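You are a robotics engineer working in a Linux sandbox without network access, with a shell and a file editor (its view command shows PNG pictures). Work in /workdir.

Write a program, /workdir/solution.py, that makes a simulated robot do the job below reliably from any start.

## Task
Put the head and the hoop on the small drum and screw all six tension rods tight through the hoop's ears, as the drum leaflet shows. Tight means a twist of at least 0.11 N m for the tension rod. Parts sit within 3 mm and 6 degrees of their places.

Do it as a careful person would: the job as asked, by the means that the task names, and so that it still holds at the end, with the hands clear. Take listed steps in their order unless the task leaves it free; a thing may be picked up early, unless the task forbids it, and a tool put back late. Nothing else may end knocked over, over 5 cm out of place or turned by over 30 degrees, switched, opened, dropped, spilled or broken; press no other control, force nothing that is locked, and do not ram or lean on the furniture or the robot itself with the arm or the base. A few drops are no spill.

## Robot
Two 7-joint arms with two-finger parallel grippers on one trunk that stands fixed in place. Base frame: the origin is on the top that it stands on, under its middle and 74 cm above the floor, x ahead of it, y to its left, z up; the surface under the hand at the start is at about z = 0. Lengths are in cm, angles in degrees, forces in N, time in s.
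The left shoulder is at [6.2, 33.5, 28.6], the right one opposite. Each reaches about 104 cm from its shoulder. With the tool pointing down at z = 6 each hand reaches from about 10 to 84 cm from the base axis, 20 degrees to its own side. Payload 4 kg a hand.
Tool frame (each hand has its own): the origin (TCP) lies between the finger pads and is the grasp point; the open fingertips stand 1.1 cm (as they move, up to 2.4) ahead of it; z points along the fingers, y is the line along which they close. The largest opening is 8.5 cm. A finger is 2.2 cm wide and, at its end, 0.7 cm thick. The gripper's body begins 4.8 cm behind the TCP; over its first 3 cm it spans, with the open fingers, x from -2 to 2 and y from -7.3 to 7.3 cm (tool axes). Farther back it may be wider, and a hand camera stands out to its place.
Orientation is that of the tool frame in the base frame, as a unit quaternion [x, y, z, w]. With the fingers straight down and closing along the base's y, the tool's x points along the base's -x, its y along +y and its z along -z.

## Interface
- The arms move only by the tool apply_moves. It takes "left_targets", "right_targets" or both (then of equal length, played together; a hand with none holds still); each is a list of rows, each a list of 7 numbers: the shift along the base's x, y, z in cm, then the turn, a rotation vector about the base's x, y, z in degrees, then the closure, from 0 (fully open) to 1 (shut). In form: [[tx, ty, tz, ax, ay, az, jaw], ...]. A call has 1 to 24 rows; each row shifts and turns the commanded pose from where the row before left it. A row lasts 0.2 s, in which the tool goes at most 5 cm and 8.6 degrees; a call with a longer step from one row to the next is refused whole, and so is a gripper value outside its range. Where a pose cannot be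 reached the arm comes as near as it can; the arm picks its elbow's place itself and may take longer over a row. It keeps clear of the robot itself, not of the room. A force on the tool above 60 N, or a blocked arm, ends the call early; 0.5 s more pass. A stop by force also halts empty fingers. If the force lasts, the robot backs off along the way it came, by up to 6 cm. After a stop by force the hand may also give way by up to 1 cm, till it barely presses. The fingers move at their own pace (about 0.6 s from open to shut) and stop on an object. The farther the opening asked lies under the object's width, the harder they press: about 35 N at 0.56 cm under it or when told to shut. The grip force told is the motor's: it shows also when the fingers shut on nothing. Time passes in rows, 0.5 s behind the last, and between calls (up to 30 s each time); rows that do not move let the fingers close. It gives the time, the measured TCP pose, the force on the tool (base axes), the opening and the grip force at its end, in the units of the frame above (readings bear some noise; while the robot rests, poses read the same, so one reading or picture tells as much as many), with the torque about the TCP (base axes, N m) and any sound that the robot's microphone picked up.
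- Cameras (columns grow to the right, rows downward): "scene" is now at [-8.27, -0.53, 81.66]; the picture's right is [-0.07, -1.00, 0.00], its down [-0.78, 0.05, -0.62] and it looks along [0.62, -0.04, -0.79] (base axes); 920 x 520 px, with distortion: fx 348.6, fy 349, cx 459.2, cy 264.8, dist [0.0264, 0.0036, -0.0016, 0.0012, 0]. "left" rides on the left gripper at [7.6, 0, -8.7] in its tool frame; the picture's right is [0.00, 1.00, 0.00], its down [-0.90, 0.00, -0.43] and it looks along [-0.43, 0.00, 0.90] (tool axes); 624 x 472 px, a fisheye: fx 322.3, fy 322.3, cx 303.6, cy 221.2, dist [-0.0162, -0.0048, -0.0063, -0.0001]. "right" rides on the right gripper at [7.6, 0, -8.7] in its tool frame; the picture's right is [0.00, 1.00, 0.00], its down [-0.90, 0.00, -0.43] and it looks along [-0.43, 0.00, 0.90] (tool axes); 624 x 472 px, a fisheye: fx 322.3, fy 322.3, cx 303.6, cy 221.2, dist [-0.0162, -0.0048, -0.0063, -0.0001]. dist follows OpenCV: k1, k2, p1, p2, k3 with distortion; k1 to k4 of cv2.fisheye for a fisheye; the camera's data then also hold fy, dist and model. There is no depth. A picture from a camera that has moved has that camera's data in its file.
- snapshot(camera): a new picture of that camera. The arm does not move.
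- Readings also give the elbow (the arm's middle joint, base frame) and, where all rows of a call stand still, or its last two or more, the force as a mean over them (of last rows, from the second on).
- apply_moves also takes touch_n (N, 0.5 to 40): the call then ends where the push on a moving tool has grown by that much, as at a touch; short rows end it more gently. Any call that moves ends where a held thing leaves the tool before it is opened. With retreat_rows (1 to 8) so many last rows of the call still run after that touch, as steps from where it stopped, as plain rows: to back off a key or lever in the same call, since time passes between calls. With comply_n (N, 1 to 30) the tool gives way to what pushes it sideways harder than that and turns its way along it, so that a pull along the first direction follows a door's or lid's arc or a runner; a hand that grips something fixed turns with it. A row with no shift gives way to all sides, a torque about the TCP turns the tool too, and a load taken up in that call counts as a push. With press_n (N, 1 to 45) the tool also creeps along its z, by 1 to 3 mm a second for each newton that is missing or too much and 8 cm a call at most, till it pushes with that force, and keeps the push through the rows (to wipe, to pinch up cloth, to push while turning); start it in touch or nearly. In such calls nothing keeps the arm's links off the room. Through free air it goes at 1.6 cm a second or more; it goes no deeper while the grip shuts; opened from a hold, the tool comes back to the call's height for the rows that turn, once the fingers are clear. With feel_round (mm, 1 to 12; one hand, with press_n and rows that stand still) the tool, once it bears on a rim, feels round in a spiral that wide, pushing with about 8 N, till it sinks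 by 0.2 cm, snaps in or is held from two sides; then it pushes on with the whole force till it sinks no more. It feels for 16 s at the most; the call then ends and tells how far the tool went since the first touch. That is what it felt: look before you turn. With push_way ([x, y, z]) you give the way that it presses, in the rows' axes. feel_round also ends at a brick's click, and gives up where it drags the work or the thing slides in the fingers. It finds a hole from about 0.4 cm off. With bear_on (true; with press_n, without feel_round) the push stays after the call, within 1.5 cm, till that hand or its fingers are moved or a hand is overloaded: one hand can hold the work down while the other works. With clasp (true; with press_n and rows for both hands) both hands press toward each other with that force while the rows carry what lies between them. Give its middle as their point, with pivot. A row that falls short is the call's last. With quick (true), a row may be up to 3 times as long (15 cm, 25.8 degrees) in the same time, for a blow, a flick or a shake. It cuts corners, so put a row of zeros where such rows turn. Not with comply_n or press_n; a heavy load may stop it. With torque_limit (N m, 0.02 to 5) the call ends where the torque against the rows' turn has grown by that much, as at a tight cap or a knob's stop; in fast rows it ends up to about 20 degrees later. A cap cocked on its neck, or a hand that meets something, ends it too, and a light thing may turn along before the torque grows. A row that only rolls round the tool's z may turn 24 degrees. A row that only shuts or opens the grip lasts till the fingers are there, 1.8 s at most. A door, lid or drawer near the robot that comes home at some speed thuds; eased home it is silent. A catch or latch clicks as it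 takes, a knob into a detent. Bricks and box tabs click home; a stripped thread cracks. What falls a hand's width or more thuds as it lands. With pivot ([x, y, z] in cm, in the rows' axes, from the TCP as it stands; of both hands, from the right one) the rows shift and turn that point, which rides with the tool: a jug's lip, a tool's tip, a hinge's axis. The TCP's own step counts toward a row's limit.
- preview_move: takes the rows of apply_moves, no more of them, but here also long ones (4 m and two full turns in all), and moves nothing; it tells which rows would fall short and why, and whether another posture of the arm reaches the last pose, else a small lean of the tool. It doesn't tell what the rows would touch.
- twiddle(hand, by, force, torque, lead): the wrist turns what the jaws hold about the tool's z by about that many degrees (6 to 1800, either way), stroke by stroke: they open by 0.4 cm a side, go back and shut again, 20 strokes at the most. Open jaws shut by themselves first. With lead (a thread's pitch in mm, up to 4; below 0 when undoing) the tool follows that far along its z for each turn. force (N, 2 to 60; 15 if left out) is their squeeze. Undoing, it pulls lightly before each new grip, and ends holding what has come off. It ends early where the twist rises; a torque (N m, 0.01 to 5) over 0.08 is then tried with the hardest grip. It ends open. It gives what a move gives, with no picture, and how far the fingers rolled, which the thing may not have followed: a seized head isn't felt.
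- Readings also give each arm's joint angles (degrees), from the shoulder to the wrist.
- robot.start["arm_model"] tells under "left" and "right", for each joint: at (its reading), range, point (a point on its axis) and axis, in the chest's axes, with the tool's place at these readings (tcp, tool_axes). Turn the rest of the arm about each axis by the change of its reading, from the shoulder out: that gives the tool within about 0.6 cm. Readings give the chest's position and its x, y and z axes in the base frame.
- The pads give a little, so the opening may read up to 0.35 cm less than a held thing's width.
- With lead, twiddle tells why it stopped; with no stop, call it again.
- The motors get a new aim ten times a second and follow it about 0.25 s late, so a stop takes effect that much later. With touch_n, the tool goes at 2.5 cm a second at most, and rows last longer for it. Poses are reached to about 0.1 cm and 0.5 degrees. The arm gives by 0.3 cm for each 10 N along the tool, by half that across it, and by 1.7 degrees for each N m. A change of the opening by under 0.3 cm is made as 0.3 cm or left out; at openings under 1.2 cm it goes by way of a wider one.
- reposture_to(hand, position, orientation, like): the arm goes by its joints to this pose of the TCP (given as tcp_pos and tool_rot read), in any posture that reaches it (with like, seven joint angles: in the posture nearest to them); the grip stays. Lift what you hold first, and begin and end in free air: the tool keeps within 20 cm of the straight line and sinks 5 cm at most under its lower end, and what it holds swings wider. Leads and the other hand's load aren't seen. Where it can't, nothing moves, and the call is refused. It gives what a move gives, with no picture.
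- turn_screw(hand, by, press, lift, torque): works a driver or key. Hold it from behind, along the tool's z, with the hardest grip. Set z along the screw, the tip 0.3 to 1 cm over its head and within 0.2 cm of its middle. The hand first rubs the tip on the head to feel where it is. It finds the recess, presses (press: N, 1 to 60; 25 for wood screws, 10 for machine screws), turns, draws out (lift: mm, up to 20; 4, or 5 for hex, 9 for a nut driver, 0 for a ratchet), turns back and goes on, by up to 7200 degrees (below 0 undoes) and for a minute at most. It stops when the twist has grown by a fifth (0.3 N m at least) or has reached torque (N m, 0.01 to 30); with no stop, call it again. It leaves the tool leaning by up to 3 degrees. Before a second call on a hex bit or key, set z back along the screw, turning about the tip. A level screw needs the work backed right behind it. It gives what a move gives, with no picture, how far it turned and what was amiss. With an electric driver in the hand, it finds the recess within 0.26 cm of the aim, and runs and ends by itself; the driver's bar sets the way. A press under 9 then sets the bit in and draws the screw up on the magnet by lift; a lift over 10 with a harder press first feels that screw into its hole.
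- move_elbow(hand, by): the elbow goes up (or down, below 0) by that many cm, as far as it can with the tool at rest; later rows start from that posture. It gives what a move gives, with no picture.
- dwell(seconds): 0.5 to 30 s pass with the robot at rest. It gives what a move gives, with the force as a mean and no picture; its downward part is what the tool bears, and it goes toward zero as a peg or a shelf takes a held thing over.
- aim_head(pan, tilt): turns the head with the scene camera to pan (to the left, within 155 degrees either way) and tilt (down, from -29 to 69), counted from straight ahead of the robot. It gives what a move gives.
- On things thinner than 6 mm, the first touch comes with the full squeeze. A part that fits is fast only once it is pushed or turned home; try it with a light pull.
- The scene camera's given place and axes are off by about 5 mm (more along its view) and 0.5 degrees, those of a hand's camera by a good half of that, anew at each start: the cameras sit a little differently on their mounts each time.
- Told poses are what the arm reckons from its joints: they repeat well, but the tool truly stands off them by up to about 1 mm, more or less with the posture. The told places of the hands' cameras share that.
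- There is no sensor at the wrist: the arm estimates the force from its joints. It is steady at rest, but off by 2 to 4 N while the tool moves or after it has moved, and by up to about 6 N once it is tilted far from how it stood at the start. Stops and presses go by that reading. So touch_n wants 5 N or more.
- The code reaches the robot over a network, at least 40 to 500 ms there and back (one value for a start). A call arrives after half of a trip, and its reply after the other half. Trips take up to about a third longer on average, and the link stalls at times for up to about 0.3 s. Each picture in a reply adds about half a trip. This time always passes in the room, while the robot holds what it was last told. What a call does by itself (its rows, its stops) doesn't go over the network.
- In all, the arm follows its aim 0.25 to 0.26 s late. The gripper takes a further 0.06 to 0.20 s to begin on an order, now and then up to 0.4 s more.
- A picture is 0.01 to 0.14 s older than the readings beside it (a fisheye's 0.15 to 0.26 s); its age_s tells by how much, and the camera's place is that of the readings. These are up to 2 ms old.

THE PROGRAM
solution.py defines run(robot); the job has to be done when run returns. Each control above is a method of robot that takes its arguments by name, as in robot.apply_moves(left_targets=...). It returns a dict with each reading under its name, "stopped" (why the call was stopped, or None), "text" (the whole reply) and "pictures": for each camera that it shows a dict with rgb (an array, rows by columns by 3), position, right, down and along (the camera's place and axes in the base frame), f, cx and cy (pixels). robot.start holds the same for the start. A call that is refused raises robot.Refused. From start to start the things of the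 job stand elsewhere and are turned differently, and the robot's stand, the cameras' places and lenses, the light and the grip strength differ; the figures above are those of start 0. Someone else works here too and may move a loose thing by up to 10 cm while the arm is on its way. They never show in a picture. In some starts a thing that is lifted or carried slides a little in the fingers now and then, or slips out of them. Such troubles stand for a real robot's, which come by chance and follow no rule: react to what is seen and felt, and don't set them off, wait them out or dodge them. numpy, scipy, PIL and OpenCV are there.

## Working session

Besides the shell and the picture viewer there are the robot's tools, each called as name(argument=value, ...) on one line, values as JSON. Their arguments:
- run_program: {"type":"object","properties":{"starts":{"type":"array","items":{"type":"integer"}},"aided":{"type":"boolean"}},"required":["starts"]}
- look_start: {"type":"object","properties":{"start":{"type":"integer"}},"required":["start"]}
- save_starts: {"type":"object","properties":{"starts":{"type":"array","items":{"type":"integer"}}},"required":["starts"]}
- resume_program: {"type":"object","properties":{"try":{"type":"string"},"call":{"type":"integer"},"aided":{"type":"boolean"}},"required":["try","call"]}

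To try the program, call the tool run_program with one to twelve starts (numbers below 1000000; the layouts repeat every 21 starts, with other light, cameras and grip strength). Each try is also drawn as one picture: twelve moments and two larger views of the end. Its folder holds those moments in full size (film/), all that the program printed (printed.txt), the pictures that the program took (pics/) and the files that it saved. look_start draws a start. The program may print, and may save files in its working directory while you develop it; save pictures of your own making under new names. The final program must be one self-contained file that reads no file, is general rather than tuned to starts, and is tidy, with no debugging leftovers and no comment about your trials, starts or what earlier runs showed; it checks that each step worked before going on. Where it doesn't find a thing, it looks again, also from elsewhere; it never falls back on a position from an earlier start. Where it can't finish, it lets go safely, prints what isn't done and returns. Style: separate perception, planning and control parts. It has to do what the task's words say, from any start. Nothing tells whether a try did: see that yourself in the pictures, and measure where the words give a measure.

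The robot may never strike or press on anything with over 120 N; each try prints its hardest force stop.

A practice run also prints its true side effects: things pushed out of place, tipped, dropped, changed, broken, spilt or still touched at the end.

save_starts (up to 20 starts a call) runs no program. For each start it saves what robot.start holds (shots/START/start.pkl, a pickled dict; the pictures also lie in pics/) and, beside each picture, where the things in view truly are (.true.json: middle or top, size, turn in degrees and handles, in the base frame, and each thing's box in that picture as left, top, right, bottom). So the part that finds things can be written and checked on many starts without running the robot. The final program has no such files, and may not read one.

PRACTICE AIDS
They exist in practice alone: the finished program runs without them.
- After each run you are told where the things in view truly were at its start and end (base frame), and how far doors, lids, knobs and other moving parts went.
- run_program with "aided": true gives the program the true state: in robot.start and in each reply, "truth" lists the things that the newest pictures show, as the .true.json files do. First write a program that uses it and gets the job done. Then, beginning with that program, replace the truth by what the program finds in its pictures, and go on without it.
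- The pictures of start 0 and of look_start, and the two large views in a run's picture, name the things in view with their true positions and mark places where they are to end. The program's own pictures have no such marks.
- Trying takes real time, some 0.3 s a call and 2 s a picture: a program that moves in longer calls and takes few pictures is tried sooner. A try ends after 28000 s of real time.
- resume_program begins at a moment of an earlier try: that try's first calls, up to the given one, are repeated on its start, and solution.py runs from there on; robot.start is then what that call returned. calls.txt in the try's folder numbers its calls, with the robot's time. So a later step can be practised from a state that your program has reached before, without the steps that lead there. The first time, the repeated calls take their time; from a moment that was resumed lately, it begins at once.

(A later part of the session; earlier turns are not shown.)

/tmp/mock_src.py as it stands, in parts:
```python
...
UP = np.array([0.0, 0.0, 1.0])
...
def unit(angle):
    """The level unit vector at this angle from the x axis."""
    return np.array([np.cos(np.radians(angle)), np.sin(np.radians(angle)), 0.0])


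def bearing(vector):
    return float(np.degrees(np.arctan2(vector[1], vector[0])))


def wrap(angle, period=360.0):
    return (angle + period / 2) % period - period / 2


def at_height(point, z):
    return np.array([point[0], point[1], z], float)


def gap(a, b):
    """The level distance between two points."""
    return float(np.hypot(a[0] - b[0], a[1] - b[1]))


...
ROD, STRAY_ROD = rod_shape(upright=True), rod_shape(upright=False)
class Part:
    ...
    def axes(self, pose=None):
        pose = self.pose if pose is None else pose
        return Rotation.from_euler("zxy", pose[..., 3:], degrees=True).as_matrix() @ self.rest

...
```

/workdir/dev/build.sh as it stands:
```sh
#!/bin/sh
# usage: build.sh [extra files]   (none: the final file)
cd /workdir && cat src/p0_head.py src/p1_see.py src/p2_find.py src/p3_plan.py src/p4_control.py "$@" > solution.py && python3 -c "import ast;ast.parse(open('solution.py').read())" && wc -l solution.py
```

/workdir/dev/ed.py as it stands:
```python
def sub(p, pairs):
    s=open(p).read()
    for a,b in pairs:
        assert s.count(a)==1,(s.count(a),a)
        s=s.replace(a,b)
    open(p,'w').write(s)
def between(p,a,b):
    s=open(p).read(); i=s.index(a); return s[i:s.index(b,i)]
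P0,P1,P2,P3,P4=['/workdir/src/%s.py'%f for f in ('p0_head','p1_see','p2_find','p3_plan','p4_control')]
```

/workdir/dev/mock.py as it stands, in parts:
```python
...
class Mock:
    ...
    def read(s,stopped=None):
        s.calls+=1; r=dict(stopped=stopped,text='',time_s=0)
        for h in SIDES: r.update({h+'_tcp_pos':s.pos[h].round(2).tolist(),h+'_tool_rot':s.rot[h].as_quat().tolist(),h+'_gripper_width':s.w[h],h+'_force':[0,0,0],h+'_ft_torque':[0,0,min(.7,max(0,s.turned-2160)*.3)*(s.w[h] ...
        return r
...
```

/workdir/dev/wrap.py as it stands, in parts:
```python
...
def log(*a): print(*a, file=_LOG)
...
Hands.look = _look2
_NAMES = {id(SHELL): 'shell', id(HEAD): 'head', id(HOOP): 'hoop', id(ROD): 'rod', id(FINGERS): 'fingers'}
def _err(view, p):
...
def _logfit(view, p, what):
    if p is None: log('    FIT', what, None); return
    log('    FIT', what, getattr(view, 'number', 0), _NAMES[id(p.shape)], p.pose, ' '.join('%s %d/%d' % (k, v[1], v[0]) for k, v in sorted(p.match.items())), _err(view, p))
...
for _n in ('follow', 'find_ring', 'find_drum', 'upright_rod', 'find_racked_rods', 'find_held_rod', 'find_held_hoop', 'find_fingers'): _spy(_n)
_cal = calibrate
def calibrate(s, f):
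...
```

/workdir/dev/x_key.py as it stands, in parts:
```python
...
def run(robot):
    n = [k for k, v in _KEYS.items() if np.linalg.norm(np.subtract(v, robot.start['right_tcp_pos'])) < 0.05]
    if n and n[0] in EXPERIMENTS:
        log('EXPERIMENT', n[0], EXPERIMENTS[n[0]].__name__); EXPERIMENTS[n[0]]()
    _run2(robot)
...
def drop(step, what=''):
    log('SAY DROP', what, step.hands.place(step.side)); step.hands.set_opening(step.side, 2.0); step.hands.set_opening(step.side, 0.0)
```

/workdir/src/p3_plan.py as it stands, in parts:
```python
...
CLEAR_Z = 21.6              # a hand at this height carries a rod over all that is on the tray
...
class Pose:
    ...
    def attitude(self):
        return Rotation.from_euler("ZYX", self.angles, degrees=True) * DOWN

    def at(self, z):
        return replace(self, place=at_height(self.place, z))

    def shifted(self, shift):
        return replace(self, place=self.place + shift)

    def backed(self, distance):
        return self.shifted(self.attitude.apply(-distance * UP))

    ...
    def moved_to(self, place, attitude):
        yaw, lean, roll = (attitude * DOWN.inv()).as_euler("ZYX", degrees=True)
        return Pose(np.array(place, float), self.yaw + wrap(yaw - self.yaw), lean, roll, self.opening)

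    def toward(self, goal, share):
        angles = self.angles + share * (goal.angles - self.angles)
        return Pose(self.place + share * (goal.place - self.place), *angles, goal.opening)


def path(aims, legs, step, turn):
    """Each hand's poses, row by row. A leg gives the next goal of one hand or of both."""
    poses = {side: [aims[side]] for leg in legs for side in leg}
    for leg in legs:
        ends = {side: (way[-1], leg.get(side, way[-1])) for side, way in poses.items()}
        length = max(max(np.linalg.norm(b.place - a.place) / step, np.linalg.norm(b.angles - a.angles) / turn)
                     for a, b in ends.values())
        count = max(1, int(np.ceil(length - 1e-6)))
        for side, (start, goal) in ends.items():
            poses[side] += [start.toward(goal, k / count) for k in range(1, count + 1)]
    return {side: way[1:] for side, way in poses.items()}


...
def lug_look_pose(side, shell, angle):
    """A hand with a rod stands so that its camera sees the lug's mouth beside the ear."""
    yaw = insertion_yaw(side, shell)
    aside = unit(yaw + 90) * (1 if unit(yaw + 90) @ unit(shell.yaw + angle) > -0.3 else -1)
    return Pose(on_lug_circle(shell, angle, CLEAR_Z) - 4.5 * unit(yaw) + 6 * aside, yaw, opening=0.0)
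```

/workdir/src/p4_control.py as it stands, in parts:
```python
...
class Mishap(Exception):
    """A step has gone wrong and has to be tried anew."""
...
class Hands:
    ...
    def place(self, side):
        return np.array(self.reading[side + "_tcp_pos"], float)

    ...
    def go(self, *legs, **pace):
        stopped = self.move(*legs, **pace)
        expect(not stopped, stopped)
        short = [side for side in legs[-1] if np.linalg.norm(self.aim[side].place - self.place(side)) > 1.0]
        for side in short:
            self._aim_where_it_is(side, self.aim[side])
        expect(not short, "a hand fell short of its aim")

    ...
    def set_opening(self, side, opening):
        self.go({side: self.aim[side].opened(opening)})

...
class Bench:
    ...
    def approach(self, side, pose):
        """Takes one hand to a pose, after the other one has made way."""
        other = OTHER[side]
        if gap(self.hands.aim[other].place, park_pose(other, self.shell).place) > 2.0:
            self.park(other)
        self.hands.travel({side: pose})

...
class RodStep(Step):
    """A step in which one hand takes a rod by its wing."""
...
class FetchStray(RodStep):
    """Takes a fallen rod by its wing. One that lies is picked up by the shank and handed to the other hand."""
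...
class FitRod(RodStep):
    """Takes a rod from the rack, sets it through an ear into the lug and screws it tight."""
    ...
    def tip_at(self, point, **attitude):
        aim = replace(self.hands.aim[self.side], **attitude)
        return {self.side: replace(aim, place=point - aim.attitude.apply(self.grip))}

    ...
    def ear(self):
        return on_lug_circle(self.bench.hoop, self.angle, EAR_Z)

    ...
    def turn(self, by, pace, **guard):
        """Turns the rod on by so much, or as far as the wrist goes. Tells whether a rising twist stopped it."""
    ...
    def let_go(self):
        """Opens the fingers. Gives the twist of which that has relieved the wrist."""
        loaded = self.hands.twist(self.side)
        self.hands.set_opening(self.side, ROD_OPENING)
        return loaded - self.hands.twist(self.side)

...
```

```bash
cd /workdir; cat > /tmp/e3.py <<'E'
exec(open('/workdir/dev/ed.py').read())
sub(P3,[(between(P3,'        length = max(max(np.linalg','        for side, (start'),'''        count = max(1, *(a.rows_to(b, step, turn) for a, b in ends.values()))
'''),
('''    def toward(self''','''    def rows_to(self, goal, step, turn):
        """How many rows it takes to get to the goal, if none is to be longer than a step or a turn."""
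        yaw, lean, roll = np.abs(goal.angles - self.angles)
        return int(np.ceil(max(np.linalg.norm(goal.place - self.place) / step, np.hypot(yaw + roll, lean) / turn) - 1e-6))

    def toward(self''')])
sub('/workdir/dev/wrap.py',[("_cal = calibrate","""_fs = find_stray_rod
def find_stray_rod(views, target, known):
    r = _fs(views, target, known); log('    TARGET', target, 'lean %.0f' % r.lean, 'heading %.0f' % bearing(r.axes()[:, 2])); _logfit(views[1], r, 'stray'); return r
_lb = loose_brass
def loose_brass(views, drum):
    r = _lb(views, drum); log('    LOOSE', np.round(r, 1).tolist()); return r
_cal = calibrate"""),("id(ROD): 'rod',","id(ROD): 'rod', id(STRAY_ROD): 'rod',")])
E
python3 /tmp/e3.py; python3 dev/mock.py 150 1 | tail -30
cat > dev/x_3.py <<'E'


import random
def drops(kinds, rods=(1, 2, 3, 4, 5, 6), quick=True):
    set_in = FitRod.set_in
    def dropping(self):
        hands, bench, side = self.hands, self.bench, self.side
        if getattr(self, 'dropped', False) or self.number not in rods: return set_in(self)
        self.dropped = True
        rng = random.Random(int(abs(hands.robot.start['right_tcp_pos'][0] * 1000)) + self.number + SEED)
        kind = rng.choice(kinds)
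        look = lug_look_pose(side, bench.shell, self.angle)
        if kind in ('path', 'look'):
            bench.approach(side, hands.aim[side].at(CLEAR_Z).toward(look, rng.random() if kind == 'path' else 1))
        elif kind == 'low':
            bench.approach(side, hands.aim[side].at(CLEAR_Z).toward(look, rng.uniform(.3, .7)).at(CLEAR_Z if gap(hands.aim[side].toward(look, .7).place, bench.shell.place) < 15 else 12))
        elif kind == 'rack':
            hands.go({side: hands.aim[side].shifted(np.array([rng.uniform(-.4, .4), rng.uniform(-.4, .4), rng.uniform(0, 6)]))})
        elif kind == 'head':
            bench.approach(side, replace(look, roll=8, place=at_height(bench.shell.place + rng.uniform(1, 5) * unit(bench.shell.yaw + self.angle + rng.uniform(-20, 20)), CLEAR_Z)))
        elif kind == 'ear':
            bench.approach(side, look); hands.go(self.tip_at(self.ear() + rng.uniform(1, 3) * UP + rng.uniform(0, .5) * unit(rng.uniform(0, 360))))
        else:
            f = FitRod.into_lug; FitRod.into_lug = lambda s: None
            try: set_in(self)
            finally: FitRod.into_lug = f
            d = unit(bench.shell.yaw + self.angle + rng.choice([90, -90, 130, -130, 60, -60]))
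            aim = hands.aim[side]; turn = Rotation.from_rotvec(20 * np.cross(UP, d), degrees=True); p = self.ear() - 0.15 * UP
            hands.go({side: aim.moved_to(p + turn.apply(aim.place - p), turn * aim.attitude)}, step=0.5, turn=3.0)
        log('SAY DROP', kind, side, hands.place(side))
        hands.set_opening(side, 3.0); self.grip = None
        raise Mishap('dropped on purpose')
    FitRod.set_in = dropping
    def short(self):
        while self.turned < 200: self.turn(180, 12.0, torque_limit=0.35)
        self.let_go(); return 0.0
    if quick: FitRod.screw_in = short
    ho = FetchStray.hand_over; sh = RodStep.pinch
    def pinch(self, pose):
        if isinstance(self, FetchStray):
            self.hands.go({self.side: pose.backed(3.0)}, step=2.0)
            v = self.hands.look(self.side)
            for t in v.truth:
                if 'rod' in t['name'] and np.linalg.norm(np.subtract(t['centre'], pose.place)) < 7:
                    log('SAY WINGERR', pose.attitude.inv().apply(np.subtract(t['centre'], pose.place)) - 3.85 * UP, t['tilt'], pose.angles)
        sh(self, pose)
    RodStep.pinch = pinch
E
echo "SEED=0; drops(['path','low','low','rack','head','askew','ear'])" > /tmp/x.py; dev/build.sh dev/wrap.py dev/x_3.py /tmp/x.py
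```

```text
calls 550 Rod 1 is tight: it has borne 0.70 N m.
Rod 2 is tight: it has borne 0.70 N m.
Rod 3 is tight: it has borne 0.70 N m.
Rod 4 is tight: it has borne 0.70 N m.
Rod 5 is tight: it has borne 0.70 N m.
Rod 6 is tight: it has borne 0.70 N m.
The drum is assembled.

157 Trouble while checking the finished drum: not every rod is to be seen in its lug
1848 solution.py
```

run_program(starts=[0,1,4,2], aided=true)

```text
start 0: the program ran to its end; ended at 1619 s after 1048 calls; force stops 0; side effects: none; picture: runs/023_start0/film.png
truly, at the start (base frame, cm): drum head middle [47.0, -27.0, 4.5], turned 90.0 degrees; drum hoop middle [47.0, 24.0, 2.1], turned 90.0 degrees; tension rod middle [63.8, -16.5, 4.7], turned -180.0 degrees; tension rod middle [63.8, -23.0, 4.7], turned -180.0 degrees; tension rod middle [63.8, -29.5, 4.7], turned -180.0 degrees; tension rod middle [63.8, 13.5, 4.7], turned -180.0 degrees; tension rod middle [63.8, 20.0, 4.7], turned -180.0 degrees; tension rod middle [63.8, 26.5, 4.7], turned -180.0 degrees; drum leaflet middle [19.0, -2.2, 13.3], turned 84.0 degrees; small drum shell middle [50.0, -1.5, 5.3], turned 90.0 degrees; small drum tray middle [52.0, -1.5, 2.5], turned 90.0 degrees; reel deck zero button middle [59.2, -67.5, 15.4], slid to -0.0 (shut 0.0, open 0.2)
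truly, at the end (base frame, cm): drum head middle [54.0, -12.4, 10.5], turned 88.0 degrees; drum hoop middle [53.6, -12.4, 11.5], turned 88.0 degrees; tension rod middle [45.2, -16.5, 9.3], turned 87.0 degrees; tension rod middle [63.8, -29.5, 4.7], turned -180.0 degrees; tension rod middle [53.3, -21.6, 11.7], turned 67.0 degrees; tension rod middle [61.4, -17.4, 13.6], turned 67.0 degrees; tension rod middle [54.0, 7.5, 1.6], turned -122.0 degrees; small drum shell middle [55.0, -12.4, 6.9], turned 87.0 degrees; small drum tray middle [52.0, -1.5, 2.5], turned 90.0 degrees; reel deck zero button middle [59.2, -67.5, 15.4], slid to -0.0 (shut 0.0, open 0.2)
truly, parts that move: reel deck zero button slides from 0 (shut) to 2 (open) mm: -0 at the start, -0 to -0 on the way, -0 at the end; reel deck stop button slides from 0 (shut) to 2 (open) mm: -0 at the start, -0 to -0 on the way, -0 at the end; reel deck play button slides from 0 (shut) to 2 (open) mm: -0 at the start, -0 to -0 on the way, -0 at the end; reel deck wind button slides from 0 (shut) to 2 (open) mm: -0 at the start, -0 to -0 on the way, -0 at the end; reel deck rewind button slides from 0 (shut) to 2 (open) mm: -0 at the start, -0 to -0 on the way, -0 at the end
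 tight: it has borne 0.00 N m.
Trouble while screwing in rod 2: dropped on purpose
Trouble while picking up a fallen rod: the fingers have missed the shank
Trouble while screwing in rod 2: the fallen rod is not in the hand
Trouble while picking up a fallen rod: the fingers have missed the shank
Trouble while screwing in rod 2: the fallen rod is not in the hand
Trouble while picking up a fallen rod: the fingers have missed the shank
Trouble while screwing in rod 2: the fallen rod is not in the hand
Trouble while picking up a fallen rod: the fingers have missed the shank
Trouble while screwing in rod 2: the fallen rod is not in the hand
Trouble while picking up a fallen rod: the fingers have missed the shank
Trouble while screwing in rod 2: the fallen rod is not in the hand
Trouble while screwing in rod 3: dropped on purpose
Rod 3 is tight: it has borne 0.00 N m.
Trouble while screwing in rod 4: dropped on purpose
Trouble while picking up a fallen rod: the rod does not come up
Trouble while screwing in rod 4: the fallen rod is not in the hand
Trouble while screwing in rod 4: no drum is to be seen
Trouble while screwing in rod 4: no drum is to be seen
Trouble while screwing in rod 4: no drum is to be seen
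Trouble while screwing in rod 4: no drum is to be seen
Trouble while screwing in rod 5: dropped on purpose
Trouble while screwing in rod 5: no drum is to be seen
Trouble while screwing in rod 5: no drum is to be seen
Trouble while screwing in rod 5: no drum is to be seen
Trouble while screwing in rod 5: no drum is to be seen
Trouble while screwing in rod 5: no drum is to be seen
Trouble while screwing in rod 6: a hand fell short of its aim
Trouble while screwing in rod 6: a hand fell short of its aim
Trouble while screwing in rod 6: no drum is to be seen
Trouble while screwing in rod 6: no drum is to be seen
Trouble while screwing in rod 6: no drum is to be seen
Trouble while screwing in rod 6: no drum is to be seen
Trouble while screwing in rod 6: no drum is to be seen
Trouble while checking the finished drum: no drum is to be seen
Trouble while checking the finished drum: no drum is to be seen
Trouble while checking the finished drum: no drum is to be seen
Trouble while checking the finished drum: no drum is to be seen
Trouble while checking the finished drum: no drum is to be seen
Trouble while checking the finished drum: no drum is to be seen
Not done: screwing in rod 2; screwing in rod 4; screwing in rod 5; screwing in rod 6; checking the finished drum

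start 1: the program ran to its end; ended at 1644 s after 1007 calls; force stops 0; side effects: none; picture: runs/023_start1/film.png
truly, at the start (base frame, cm): drum head middle [47.0, -37.0, 4.5], turned 90.0 degrees; drum hoop middle [47.0, 14.0, 2.1], turned 90.0 degrees; tension rod middle [63.8, -26.5, 4.7], turned -180.0 degrees; tension rod middle [63.8, -33.0, 4.7], turned -180.0 degrees; tension rod middle [63.8, -39.5, 4.7], turned -180.0 degrees; tension rod middle [63.8, 3.5, 4.7], turned -180.0 degrees; tension rod middle [63.8, 10.0, 4.7], turned -180.0 degrees; tension rod middle [63.8, 16.5, 4.7], turned -180.0 degrees; small drum shell middle [50.0, -11.5, 5.3], turned 90.0 degrees; small drum tray middle [52.0, -11.5, 2.5], turned 90.0 degrees; drum leaflet middle [20.4, -3.1, 13.3], turned 84.0 degrees
truly, at the end (base frame, cm): drum head middle [57.5, -18.5, 7.3], turned 31.0 degrees; drum hoop middle [57.8, -19.8, 8.0], turned -10.0 degrees; tension rod middle [65.1, -21.3, 1.8], turned 28.0 degrees; tension rod middle [64.3, -33.0, 7.7], turned 180.0 degrees; tension rod middle [63.8, -39.5, 4.7], turned -180.0 degrees; tension rod middle [48.4, -27.1, 1.6], turned -53.0 degrees; tension rod middle [61.7, 2.8, 1.6], turned -164.0 degrees; tension rod middle [55.8, 12.5, 1.6], turned -170.0 degrees; small drum shell middle [50.0, -13.3, 5.3], turned 95.0 degrees; small drum tray middle [52.0, -11.5, 2.5], turned 90.0 degrees; drum leaflet middle [20.4, -3.1, 13.3], turned 84.0 degrees; reel deck zero button middle [59.2, -77.5, 15.4], slid to -0.0 (shut 0.0, open 0.2)
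truly, parts that move: reel deck zero button slides from 0 (shut) to 2 (open) mm: -0 at the start, -0 to -0 on the way, -0 at the end; reel deck stop button slides from 0 (shut) to 2 (open) mm: -0 at the start, -0 to -0 on the way, -0 at the end
Trouble while screwing in rod 1: dropped on purpose
Trouble while screwing in rod 1: the rod has slipped
Trouble while screwing in rod 1: the rod does not go through the ear
Trouble while screwing in rod 1: the rod does not go through the ear
Trouble while screwing in rod 1: the rod sticks in the ear
Trouble while screwing in rod 1: no drum is to be seen
Trouble while screwing in rod 2: dropped on purpose
Trouble while screwing in rod 2: no drum is to be seen
Trouble while screwing in rod 2: no drum is to be seen
Trouble while screwing in rod 2: no drum is to be seen
Trouble while screwing in rod 2: no drum is to be seen
Trouble while screwing in rod 2: no drum is to be seen
Trouble while screwing in rod 3: dropped on purpose
Trouble while screwing in rod 3: no drum is to be seen
Trouble while screwing in rod 3: no drum is to be seen
Trouble while screwing in rod 3: no drum is to be seen
Trouble while screwing in rod 3: no drum is to be seen
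Trouble while screwing in rod 3: no drum is to be seen
Trouble while screwing in rod 4: the rod does not go through the ear
Trouble while screwing in rod 4: the rod does not go through the ear
Trouble while screwing in rod 4: the rod has slipped
Trouble while screwing in rod 4: the rod does not go through the ear
Trouble while screwing in rod 4: the rod has slipped
Trouble while screwing in rod 4: the rod does not go through the ear
Trouble while screwing in rod 5: dropped on purpose
Rod 5 is tight: it has borne 0.00 N m.
Trouble while screwing in rod 6: the rod is not where it was seen
Trouble while screwing in rod 6: dropped on purpose
Trouble while screwing in rod 6: no drum is to be seen
Trouble while screwing in rod 6: no drum is to be seen
Trouble while screwing in rod 6: no drum is to be seen
Trouble while screwing in rod 6: no drum is to be seen
Trouble while checking the finished drum: no drum is to be seen
Trouble while checking the finished drum: no drum is to be seen
Trouble while checking the finished drum: no drum is to be seen
Trouble while checking the finished drum: no drum is to be seen
Trouble while checking the finished drum: no drum is to be seen
Trouble while checking the finished drum: no drum is to be seen
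Not done: screwing in rod 1; screwing in rod 2; screwing in rod 3; screwing in rod 4; screwing in rod 6; checking the finished drum

start 4: the program ran to its end; ended at 1703 s after 1002 calls; force stops 0; side effects: none; picture: runs/023_start4/film.png
truly, at the start (base frame, cm): drum head middle [42.0, -32.0, 4.5], turned 90.0 degrees; drum hoop middle [42.0, 19.0, 2.1], turned 90.0 degrees; tension rod middle [58.8, -21.5, 4.7], turned -180.0 degrees; tension rod middle [58.8, -28.0, 4.7], turned -180.0 degrees; tension rod middle [58.8, -34.5, 4.7], turned -180.0 degrees; tension rod middle [58.8, 8.5, 4.7], turned -180.0 degrees; tension rod middle [58.8, 15.0, 4.7], turned -180.0 degrees; tension rod middle [58.8, 21.5, 4.7], turned -180.0 degrees; drum leaflet middle [18.4, -3.0, 13.3], turned 92.0 degrees; small drum shell middle [45.0, -6.5, 5.3], turned 90.0 degrees; small drum tray middle [47.0, -6.5, 2.5], turned 90.0 degrees
truly, at the end (base frame, cm): drum head middle [45.1, -0.6, 9.0], turned 89.0 degrees; drum hoop middle [45.0, -0.5, 10.1], turned 88.0 degrees; tension rod middle [64.3, -18.5, 0.7], turned -7.0 degrees; tension rod middle [53.0, -5.6, 10.1], turned -108.0 degrees; tension rod middle [53.4, 3.7, 10.1], turned -102.0 degrees; tension rod middle [44.8, -9.9, 10.1], turned 67.0 degrees; tension rod middle [45.5, 8.7, 10.1], turned -102.0 degrees; tension rod middle [37.7, 4.7, 9.9], turned -109.0 degrees; small drum tray middle [47.0, -6.4, 2.5], turned 90.0 degrees; small drum shell middle [45.1, -0.6, 5.3], turned 88.0 degrees; drum leaflet middle [18.4, -3.0, 13.3], turned 92.0 degrees
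truly, parts that move: reel deck zero button slides from 0 (shut) to 2 (open) mm: -0 at the start, -0 to -0 on the way, -0 at the end; reel deck stop button slides from 0 (shut) to 2 (open) mm: -0 at the start, -0 to -0 on the way, -0 at the end; reel deck play button slides from 0 (shut) to 2 (open) mm: -0 at the start, -0 to -0 on the way, -0 at the end; reel deck wind button slides from 0 (shut) to 2 (open) mm: -0 at the start, -0 to -0 on the way, -0 at the end; reel deck rewind button slides from 0 (shut) to 2 (open) mm: -0 at the start, -0 to -0 on the way, -0 at the end
Trouble while screwing in rod 1: dropped on purpose
Trouble while picking up a fallen rod: stopped in row 1 (left hand): the held thing left the tool; the commanded pose is now the measured one
Trouble while screwing in rod 1: the fallen rod is not in the hand
Rod 1 is tight: it has borne 0.00 N m.
Trouble while screwing in rod 2: dropped on purpose
Rod 2 is tight: it has borne 0.00 N m.
Trouble while screwing in rod 3: dropped on purpose
Trouble while screwing in rod 3: the drum is not where it was seen
Rod 3 is tight: it has borne 0.00 N m.
Trouble while screwing in rod 4: dropped on purpose
Rod 4 is tight: it has borne 0.00 N m.
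Trouble while screwing in rod 5: dropped on purpose
Trouble while picking up a fallen rod: the fingers have missed the wing
Trouble while screwing in rod 5: the fallen rod is not in the hand
Trouble while picking up a fallen rod: the fingers have missed the wing
Trouble while screwing in rod 5: the fallen rod is not in the hand
Trouble while picking up a fallen rod: the fingers have missed the shank
Trouble while screwing in rod 5: the fallen rod is not in the hand
Trouble while picking up a fallen rod: the fingers have missed the wing
Trouble while screwing in rod 5: the fallen rod is not in the hand
Trouble while picking up a fallen rod: the fingers have missed the wing
Trouble while screwing in rod 5: the fallen rod is not in the hand
Trouble while screwing in rod 6: the rod is not where it was seen
Trouble while picking up a fallen rod: the fingers have missed the wing
Trouble while screwing in rod 6: the fallen rod is not in the hand
Trouble while picking up a fallen rod: the fingers have missed the wing
Trouble while screwing in rod 6: the fallen rod is not in the hand
Trouble while picking up a fallen rod: the fingers have missed the wing
Trouble while screwing in rod 6: the fallen rod is not in the hand
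Trouble while picking up a fallen rod: the fingers have missed the wing
Trouble while screwing in rod 6: the fallen rod is not in the hand
Trouble while picking up a fallen rod: the fingers have missed the wing
Trouble while screwing in rod 6: the fallen rod is not in the hand
Not done: screwing in rod 5; screwing in rod 6

start 2: the program ran to its end; ended at 1211 s after 570 calls; force stops 0; side effects: none; picture: runs/023_start2/film.png
truly, at the start (base frame, cm): drum head middle [47.0, -17.0, 4.5], turned 90.0 degrees; drum hoop middle [47.0, 34.0, 2.1], turned 90.0 degrees; tension rod middle [63.8, -6.5, 4.7], turned -180.0 degrees; tension rod middle [63.8, -13.0, 4.7], turned -180.0 degrees; tension rod middle [63.8, -19.5, 4.7], turned -180.0 degrees; tension rod middle [63.8, 23.5, 4.7], turned -180.0 degrees; tension rod middle [63.8, 30.0, 4.7], turned -180.0 degrees; tension rod middle [63.8, 36.5, 4.7], turned -180.0 degrees; small drum shell middle [50.0, 8.5, 5.3], turned 90.0 degrees; small drum tray middle [52.0, 8.5, 2.5], turned 90.0 degrees; drum leaflet middle [20.3, 1.8, 13.3], turned 87.0 degrees
truly, at the end (base frame, cm): drum head middle [49.6, 8.3, 9.0], turned 88.0 degrees; drum hoop middle [49.5, 8.2, 10.1], turned 88.0 degrees; tension rod middle [57.8, 12.7, 10.1], turned -112.0 degrees; tension rod middle [41.7, 13.3, 10.1], turned -112.0 degrees; tension rod middle [41.4, 4.0, 10.1], turned -110.0 degrees; tension rod middle [49.9, 17.6, 10.1], turned -112.0 degrees; tension rod middle [49.2, -1.0, 10.1], turned -112.0 degrees; tension rod middle [57.5, 3.4, 10.1], turned 68.0 degrees; small drum shell middle [49.6, 8.3, 5.3], turned 88.0 degrees; small drum tray middle [52.0, 8.5, 2.5], turned 90.0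 degrees; drum leaflet middle [20.3, 1.8, 13.3], turned 87.0 degrees; reel deck zero button middle [59.2, -57.5, 15.4], slid to -0.0 (shut 0.0, open 0.2)
truly, parts that move: reel deck zero button slides from 0 (shut) to 2 (open) mm: -0 at the start, -0 to -0 on the way, -0 at the end; reel deck stop button slides from 0 (shut) to 2 (open) mm: -0 at the start, -0 to -0 on the way, -0 at the end; reel deck play button slides from 0 (shut) to 2 (open) mm: -0 at the start, -0 to -0 on the way, -0 at the end; reel deck wind button slides from 0 (shut) to 2 (open) mm: -0 at the start, -0 to -0 on the way, -0 at the end; reel deck rewind button slides from 0 (shut) to 2 (open) mm: -0 at the start, -0 to -0 on the way, -0 at the end
Trouble while screwing in rod 1: dropped on purpose
Rod 1 is tight: it has borne 0.00 N m.
Trouble while screwing in rod 2: dropped on purpose
Rod 2 is tight: it has borne 0.00 N m.
Trouble while screwing in rod 3: dropped on purpose
Rod 3 is tight: it has borne 0.00 N m.
Trouble while screwing in rod 4: dropped on purpose
Rod 4 is tight: it has borne 0.00 N m.
Trouble while screwing in rod 5: dropped on purpose
Rod 5 is tight: it has borne 0.00 N m.
Trouble while screwing in rod 6: dropped on purpose
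Rod 6 is tight: it has borne 0.00 N m.
The drum is assembled.
```

```bash
cd /workdir; for s in 2 0; do echo == $s; grep -E "SAY|LOOSE|TARGET|FIT stray" runs/023_start$s/log.txt | grep -v "no drum" | cut -c1-210 | head -62; done
```

```text
== 2
SAY DROP rack left [63.5  23.38 14.41]
  213.4 SAY Trouble while screwing in rod 1: dropped on purpose
    LOOSE []
  318.6 SAY Rod 1 is tight: it has borne 0.00 N m.
SAY DROP path right [51.71 -5.63 21.54]
  342.5 SAY Trouble while screwing in rod 2: dropped on purpose
    LOOSE [[56.3, -0.0, 12.0], [58.7, -7.0, 2.5], [58.9, 4.9, 12.0]]
    TARGET [56.31 -0.01 12.  ] lean 75 heading 29
    FIT stray 56 rod [52.95  0.74  8.41 -2.8  -8.58 -6.74] collar 5/29 shank 32/61 stem 14/43 wing 33/74 ERR [-0.81  7.88  7.65] yaw -64.8 tilt 94
    TARGET [58.68 -6.99  2.5 ] lean 98 heading -27
    FIT stray 58 rod [53.6  -4.06  1.71  5.84  7.8  -0.09] collar 17/27 shank 48/73 stem 36/52 wing 65/96 ERR [-0.04  0.05 -0.32] yaw -56.2 tilt 94
SAY WINGERR [0.07 0.32 0.04] 34 [176.37   2.73  36.87]
  540.3 SAY Rod 2 is tight: it has borne 0.00 N m.
SAY DROP head left [47.97 10.23 21.62]
  563.9 SAY Trouble while screwing in rod 3: dropped on purpose
    LOOSE [[45.5, 8.4, 12.0], [41.5, 6.7, 2.5], [39.5, 2.2, 2.5], [40.8, 16.1, 2.5]]
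    TARGET [45.51  8.37 12.  ] lean 93 heading -155
    FIT stray 76 rod [48.85 10.89 10.38 -0.74  1.52  2.27] collar 23/27 shank 74/79 stem 45/53 wing 93/97 ERR [ 0.01  0.01 -0.06] yaw 64.3 tilt 94
SAY WINGERR [ 0.    0.23 -0.07] 48 [-181.62   -1.69  -46.27]
  730.1 SAY Rod 3 is tight: it has borne 0.00 N m.
SAY DROP low right [63.91 -9.11 12.05]
  752.8 SAY Trouble while screwing in rod 4: dropped on purpose
    LOOSE [[56.5, 0.5, 12.0], [58.8, -5.8, 2.5]]
    TARGET [56.5   0.48 12.  ] lean 115 heading 48
    FIT stray 94 rod [53.98 -0.   11.42 -0.85 -2.18 -1.3 ] collar 11/29 shank 29/69 stem 29/45 wing 34/89 ERR [ 5.95  2.99 -0.04] yaw -70.8 tilt 0
    TARGET [58.81 -5.77  2.5 ] lean 118 heading 165
    FIT stray 96 rod [63.02 -6.68  4.66 -7.16 -6.44 -2.8 ] collar 28/38 shank 39/65 stem 26/44 wing 42/95 ERR [-0.14  0.04 -0.08] yaw -83.2 tilt 126
SAY WINGERR [0.07 0.09 0.23] 67 [183.1   -5.19  59.09]
  935.1 SAY Rod 4 is tight: it has borne 0.00 N m.
SAY DROP rack left [63.81 36.8  15.  ]
  956.3 SAY Trouble while screwing in rod 5: dropped on purpose
    LOOSE [[57.6, 36.6, 2.5]]
    TARGET [57.6  36.58  2.5 ] lean 120 heading -177
    FIT stray 114 rod [62.94 36.88  5.46  3.37  0.39 -6.15] collar 23/38 shank 22/58 stem 21/34 wing 72/82 ERR [-0.07  0.11  0.13] yaw 1.4 tilt 115
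SAY WINGERR [ 0.14  0.06 -0.01] 56 [-270.07  -60.08    0.06]
 1115.5 SAY Rod 5 is tight: it has borne 0.00 N m.
SAY DROP ear right [41.76  3.88 18.46]
 1140.4 SAY Trouble while screwing in rod 6: dropped on purpose
 1194.5 SAY Rod 6 is tight: it has borne 0.00 N m.
 1210.3 SAY The drum is assembled.
== 0
  132.8 SAY Trouble while putting the hoop on: the hoop is not where it was seen
SAY DROP head left [49.6   0.01 21.59]
  191.5 SAY Trouble while screwing in rod 1: dropped on purpose
    LOOSE [[46.2, -0.2, 12.0], [41.7, -4.5, 2.5]]
    TARGET [46.22 -0.2  12.  ] lean 89 heading 178
    FIT stray 42 rod [50.95  0.21 10.07 -3.59  1.96  5.13] collar 14/27 shank 50/79 stem 39/54 wing 92/98 ERR [ 0.1   0.11 -0.16] yaw 89.4 tilt 94
SAY WINGERR [-0.   -0.11 -0.08] 50 [-181.29   -1.27  -44.39]
  311.2 SAY Rod 1 is tight: it has borne 0.00 N m.
SAY DROP low right [ 63.95 -13.61  11.98]
  330.1 SAY Trouble while screwing in rod 2: dropped on purpose
    LOOSE [[55.9, -10.1, 12.0], [57.6, -16.0, 2.5], [58.8, -5.2, 12.0]]
    TARGET [ 55.88 -10.06  12.  ] lean 110 heading 38
    FIT stray 60 rod [53.98 -9.77 11.82  1.37 -3.05 -7.81] collar 11/29 shank 56/75 stem 7/46 wing 28/72 ERR [6.39 3.02 0.61] yaw -68.6 tilt 0
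    TARGET [ 57.61 -16.     2.5 ] lean 93 heading -153
    FIT stray 62 rod [ 62.85 -13.93   1.81  -7.03   3.98   2.85] collar 25/30 shank 48/76 stem 41/53 wing 90/100 ERR [0.05 0.02 0.03] yaw 56.0 tilt 94
  428.0 SAY Trouble while picking up a fallen rod: the fingers have missed the shank
  440.5 SAY Trouble while screwing in rod 2: the fallen rod is not in the hand
    LOOSE [[55.8, -10.0, 12.0], [57.5, -15.9, 2.5], [58.7, -5.3, 12.0]]
    TARGET [55.8  -9.99 12.  ] lean 94 heading 43
    FIT stray 75 rod [53.27 -9.88  9.42 -3.17  5.87  5.69] collar 7/25 shank 26/72 stem 31/50 wing 30/93 ERR [ 5.64  3.24 -0.91] yaw -73.2 tilt 0
    TARGET [ 57.54 -15.88   2.5 ] lean 97 heading -154
    FIT stray 77 rod [ 62.85 -13.99   2.13  -0.08   2.11  -1.8 ] collar 27/31 shank 44/77 stem 37/52 wing 87/99 ERR [0.04 0.   0.16] yaw 62.9 tilt 94
  540.2 SAY Trouble while picking up a fallen rod: the fingers have missed the shank
  552.5 SAY Trouble while screwing in rod 2: the fallen rod is not in the hand
    LOOSE [[58.1, -16.3, 2.5], [55.9, -10.1, 12.0], [58.4, -7.0, 12.0]]
    TARGET [ 58.15 -16.27   2.5 ] lean 91 heading -152
    FIT stray 90 rod [ 62.78 -13.78   1.59  -5.91  -3.58   1.79] collar 14/30 shank 32/76 stem 32/52 wing 93/99 ERR [ 0.01  0.09 -0.06] yaw 57.1 tilt 94
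  625.6 SAY Trouble while picking up a fallen rod: the fingers have missed the shank
  638.1 SAY Trouble while screwing in rod 2: the fallen rod is not in the hand
    LOOSE [[55.8, -10.0, 12.0], [57.6, -15.9, 2.5], [58.7, -5.2, 12.0]]
    TARGET [ 55.84 -10.04  12.  ] lean 109 heading 38
    FIT stray 103 rod [53.99 -9.81 11.81  0.14 -0.68 -6.83] collar 11/29 shank 52/76 stem 4/47 wing 28/71 ERR [6.4  2.99 0.65] yaw -69.9 tilt 0
    TARGET [ 57.57 -15.94   2.5 ] lean 92 heading -153
    FIT stray 105 rod [ 62.83 -13.9    1.73  -6.7    3.18   3.66] collar 24/29 shank 42/76 stem 36/53 wing 93/101 ERR [0.04 0.03 0.01] yaw 56.3 tilt 94
  735.5 SAY Trouble while picking up a fallen rod: the fingers have missed the shank
  748.5 SAY Trouble while screwing in rod 2: the fallen rod is not in the hand
    LOOSE [[58.2, -16.3, 2.5], [55.9, -10.1, 12.0], [58.3, -6.9, 12.0]]
    TARGET [ 58.2  -16.34   2.5 ] lean 92 heading -153
    FIT stray 118 rod [ 62.82 -13.87   1.78  -6.38   2.78   3.23] collar 25/30 shank 35/76 stem 35/51 wing 92/99 ERR [0.04 0.04 0.04] yaw 56.6 tilt 94
  820.2 SAY Trouble while picking up a fallen rod: the fingers have missed the shank
  832.7 SAY Trouble while screwing in rod 2: the fallen rod is not in the hand
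SAY DROP head left [50.78  1.6  21.6 ]
  852.0 SAY Trouble while screwing in rod 3: dropped on purpose
    LOOSE [[47.4, 1.1, 12.0], [56.5, -8.1, 12.0], [42.3, -3.9, 2.5], [57.7, -15.7, 2.5]]
    TARGET [47.4  1.1 12. ] lean 95 heading 178
    FIT stray 133 rod [51.8   1.63 10.55  3.76 -5.14 -0.47] collar 24/28 shank 60/79 stem 47/53 wing 93/97 ERR [ 0.06  0.14 -0.01] yaw -84.2 tilt 94
SAY WINGERR [ 0.04  0.17 -0.05] 46 [-176.51    3.77  -47.21]
  971.5 SAY Rod 3 is tight: it has borne 0.00 N m.
SAY DROP askew right [42.05 -8.5  15.13]
 1000.3 SAY Trouble while screwing in rod 4: dropped on purpose
    LOOSE [[55.8, -10.0, 12.0], [42.7, -6.7, 12.0], [57.6, -15.9, 2.5], [38.1, -11.1, 2.5], [36.6, -4.6, 2.5], [36.9, -17.0, 2.5]]
    TARGET [ 55.84 -10.01  12.  ] lean 99 heading -157
    FIT stray 153 rod [55.27 -8.52  9.97 -3.08  6.05 -3.07] collar 13/29 shank 41/65 stem 9/20 ERR [ 2.31  1.14 -0.64] yaw -73.1 tilt 0
 1074.1 SAY Trouble while picking up a fallen rod: the rod does not come up
 1078.8 SAY Trouble while screwing in rod 4: the fallen rod is not in the hand
SAY DROP ear left [49.56  7.86 18.96]
 1201.4 SAY Trouble while screwing in rod 5: dropped on purpose
 1340.5 SAY Trouble while screwing in rod 6: a hand fell short of its aim
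 1344.7 SAY Trouble while screwing in rod 6: a hand fell short of its aim
 1619.4 SAY Not done: screwing in rod 2; screwing in rod 4; screwing in rod 5; screwing in rod 6; checking the finished drum
```

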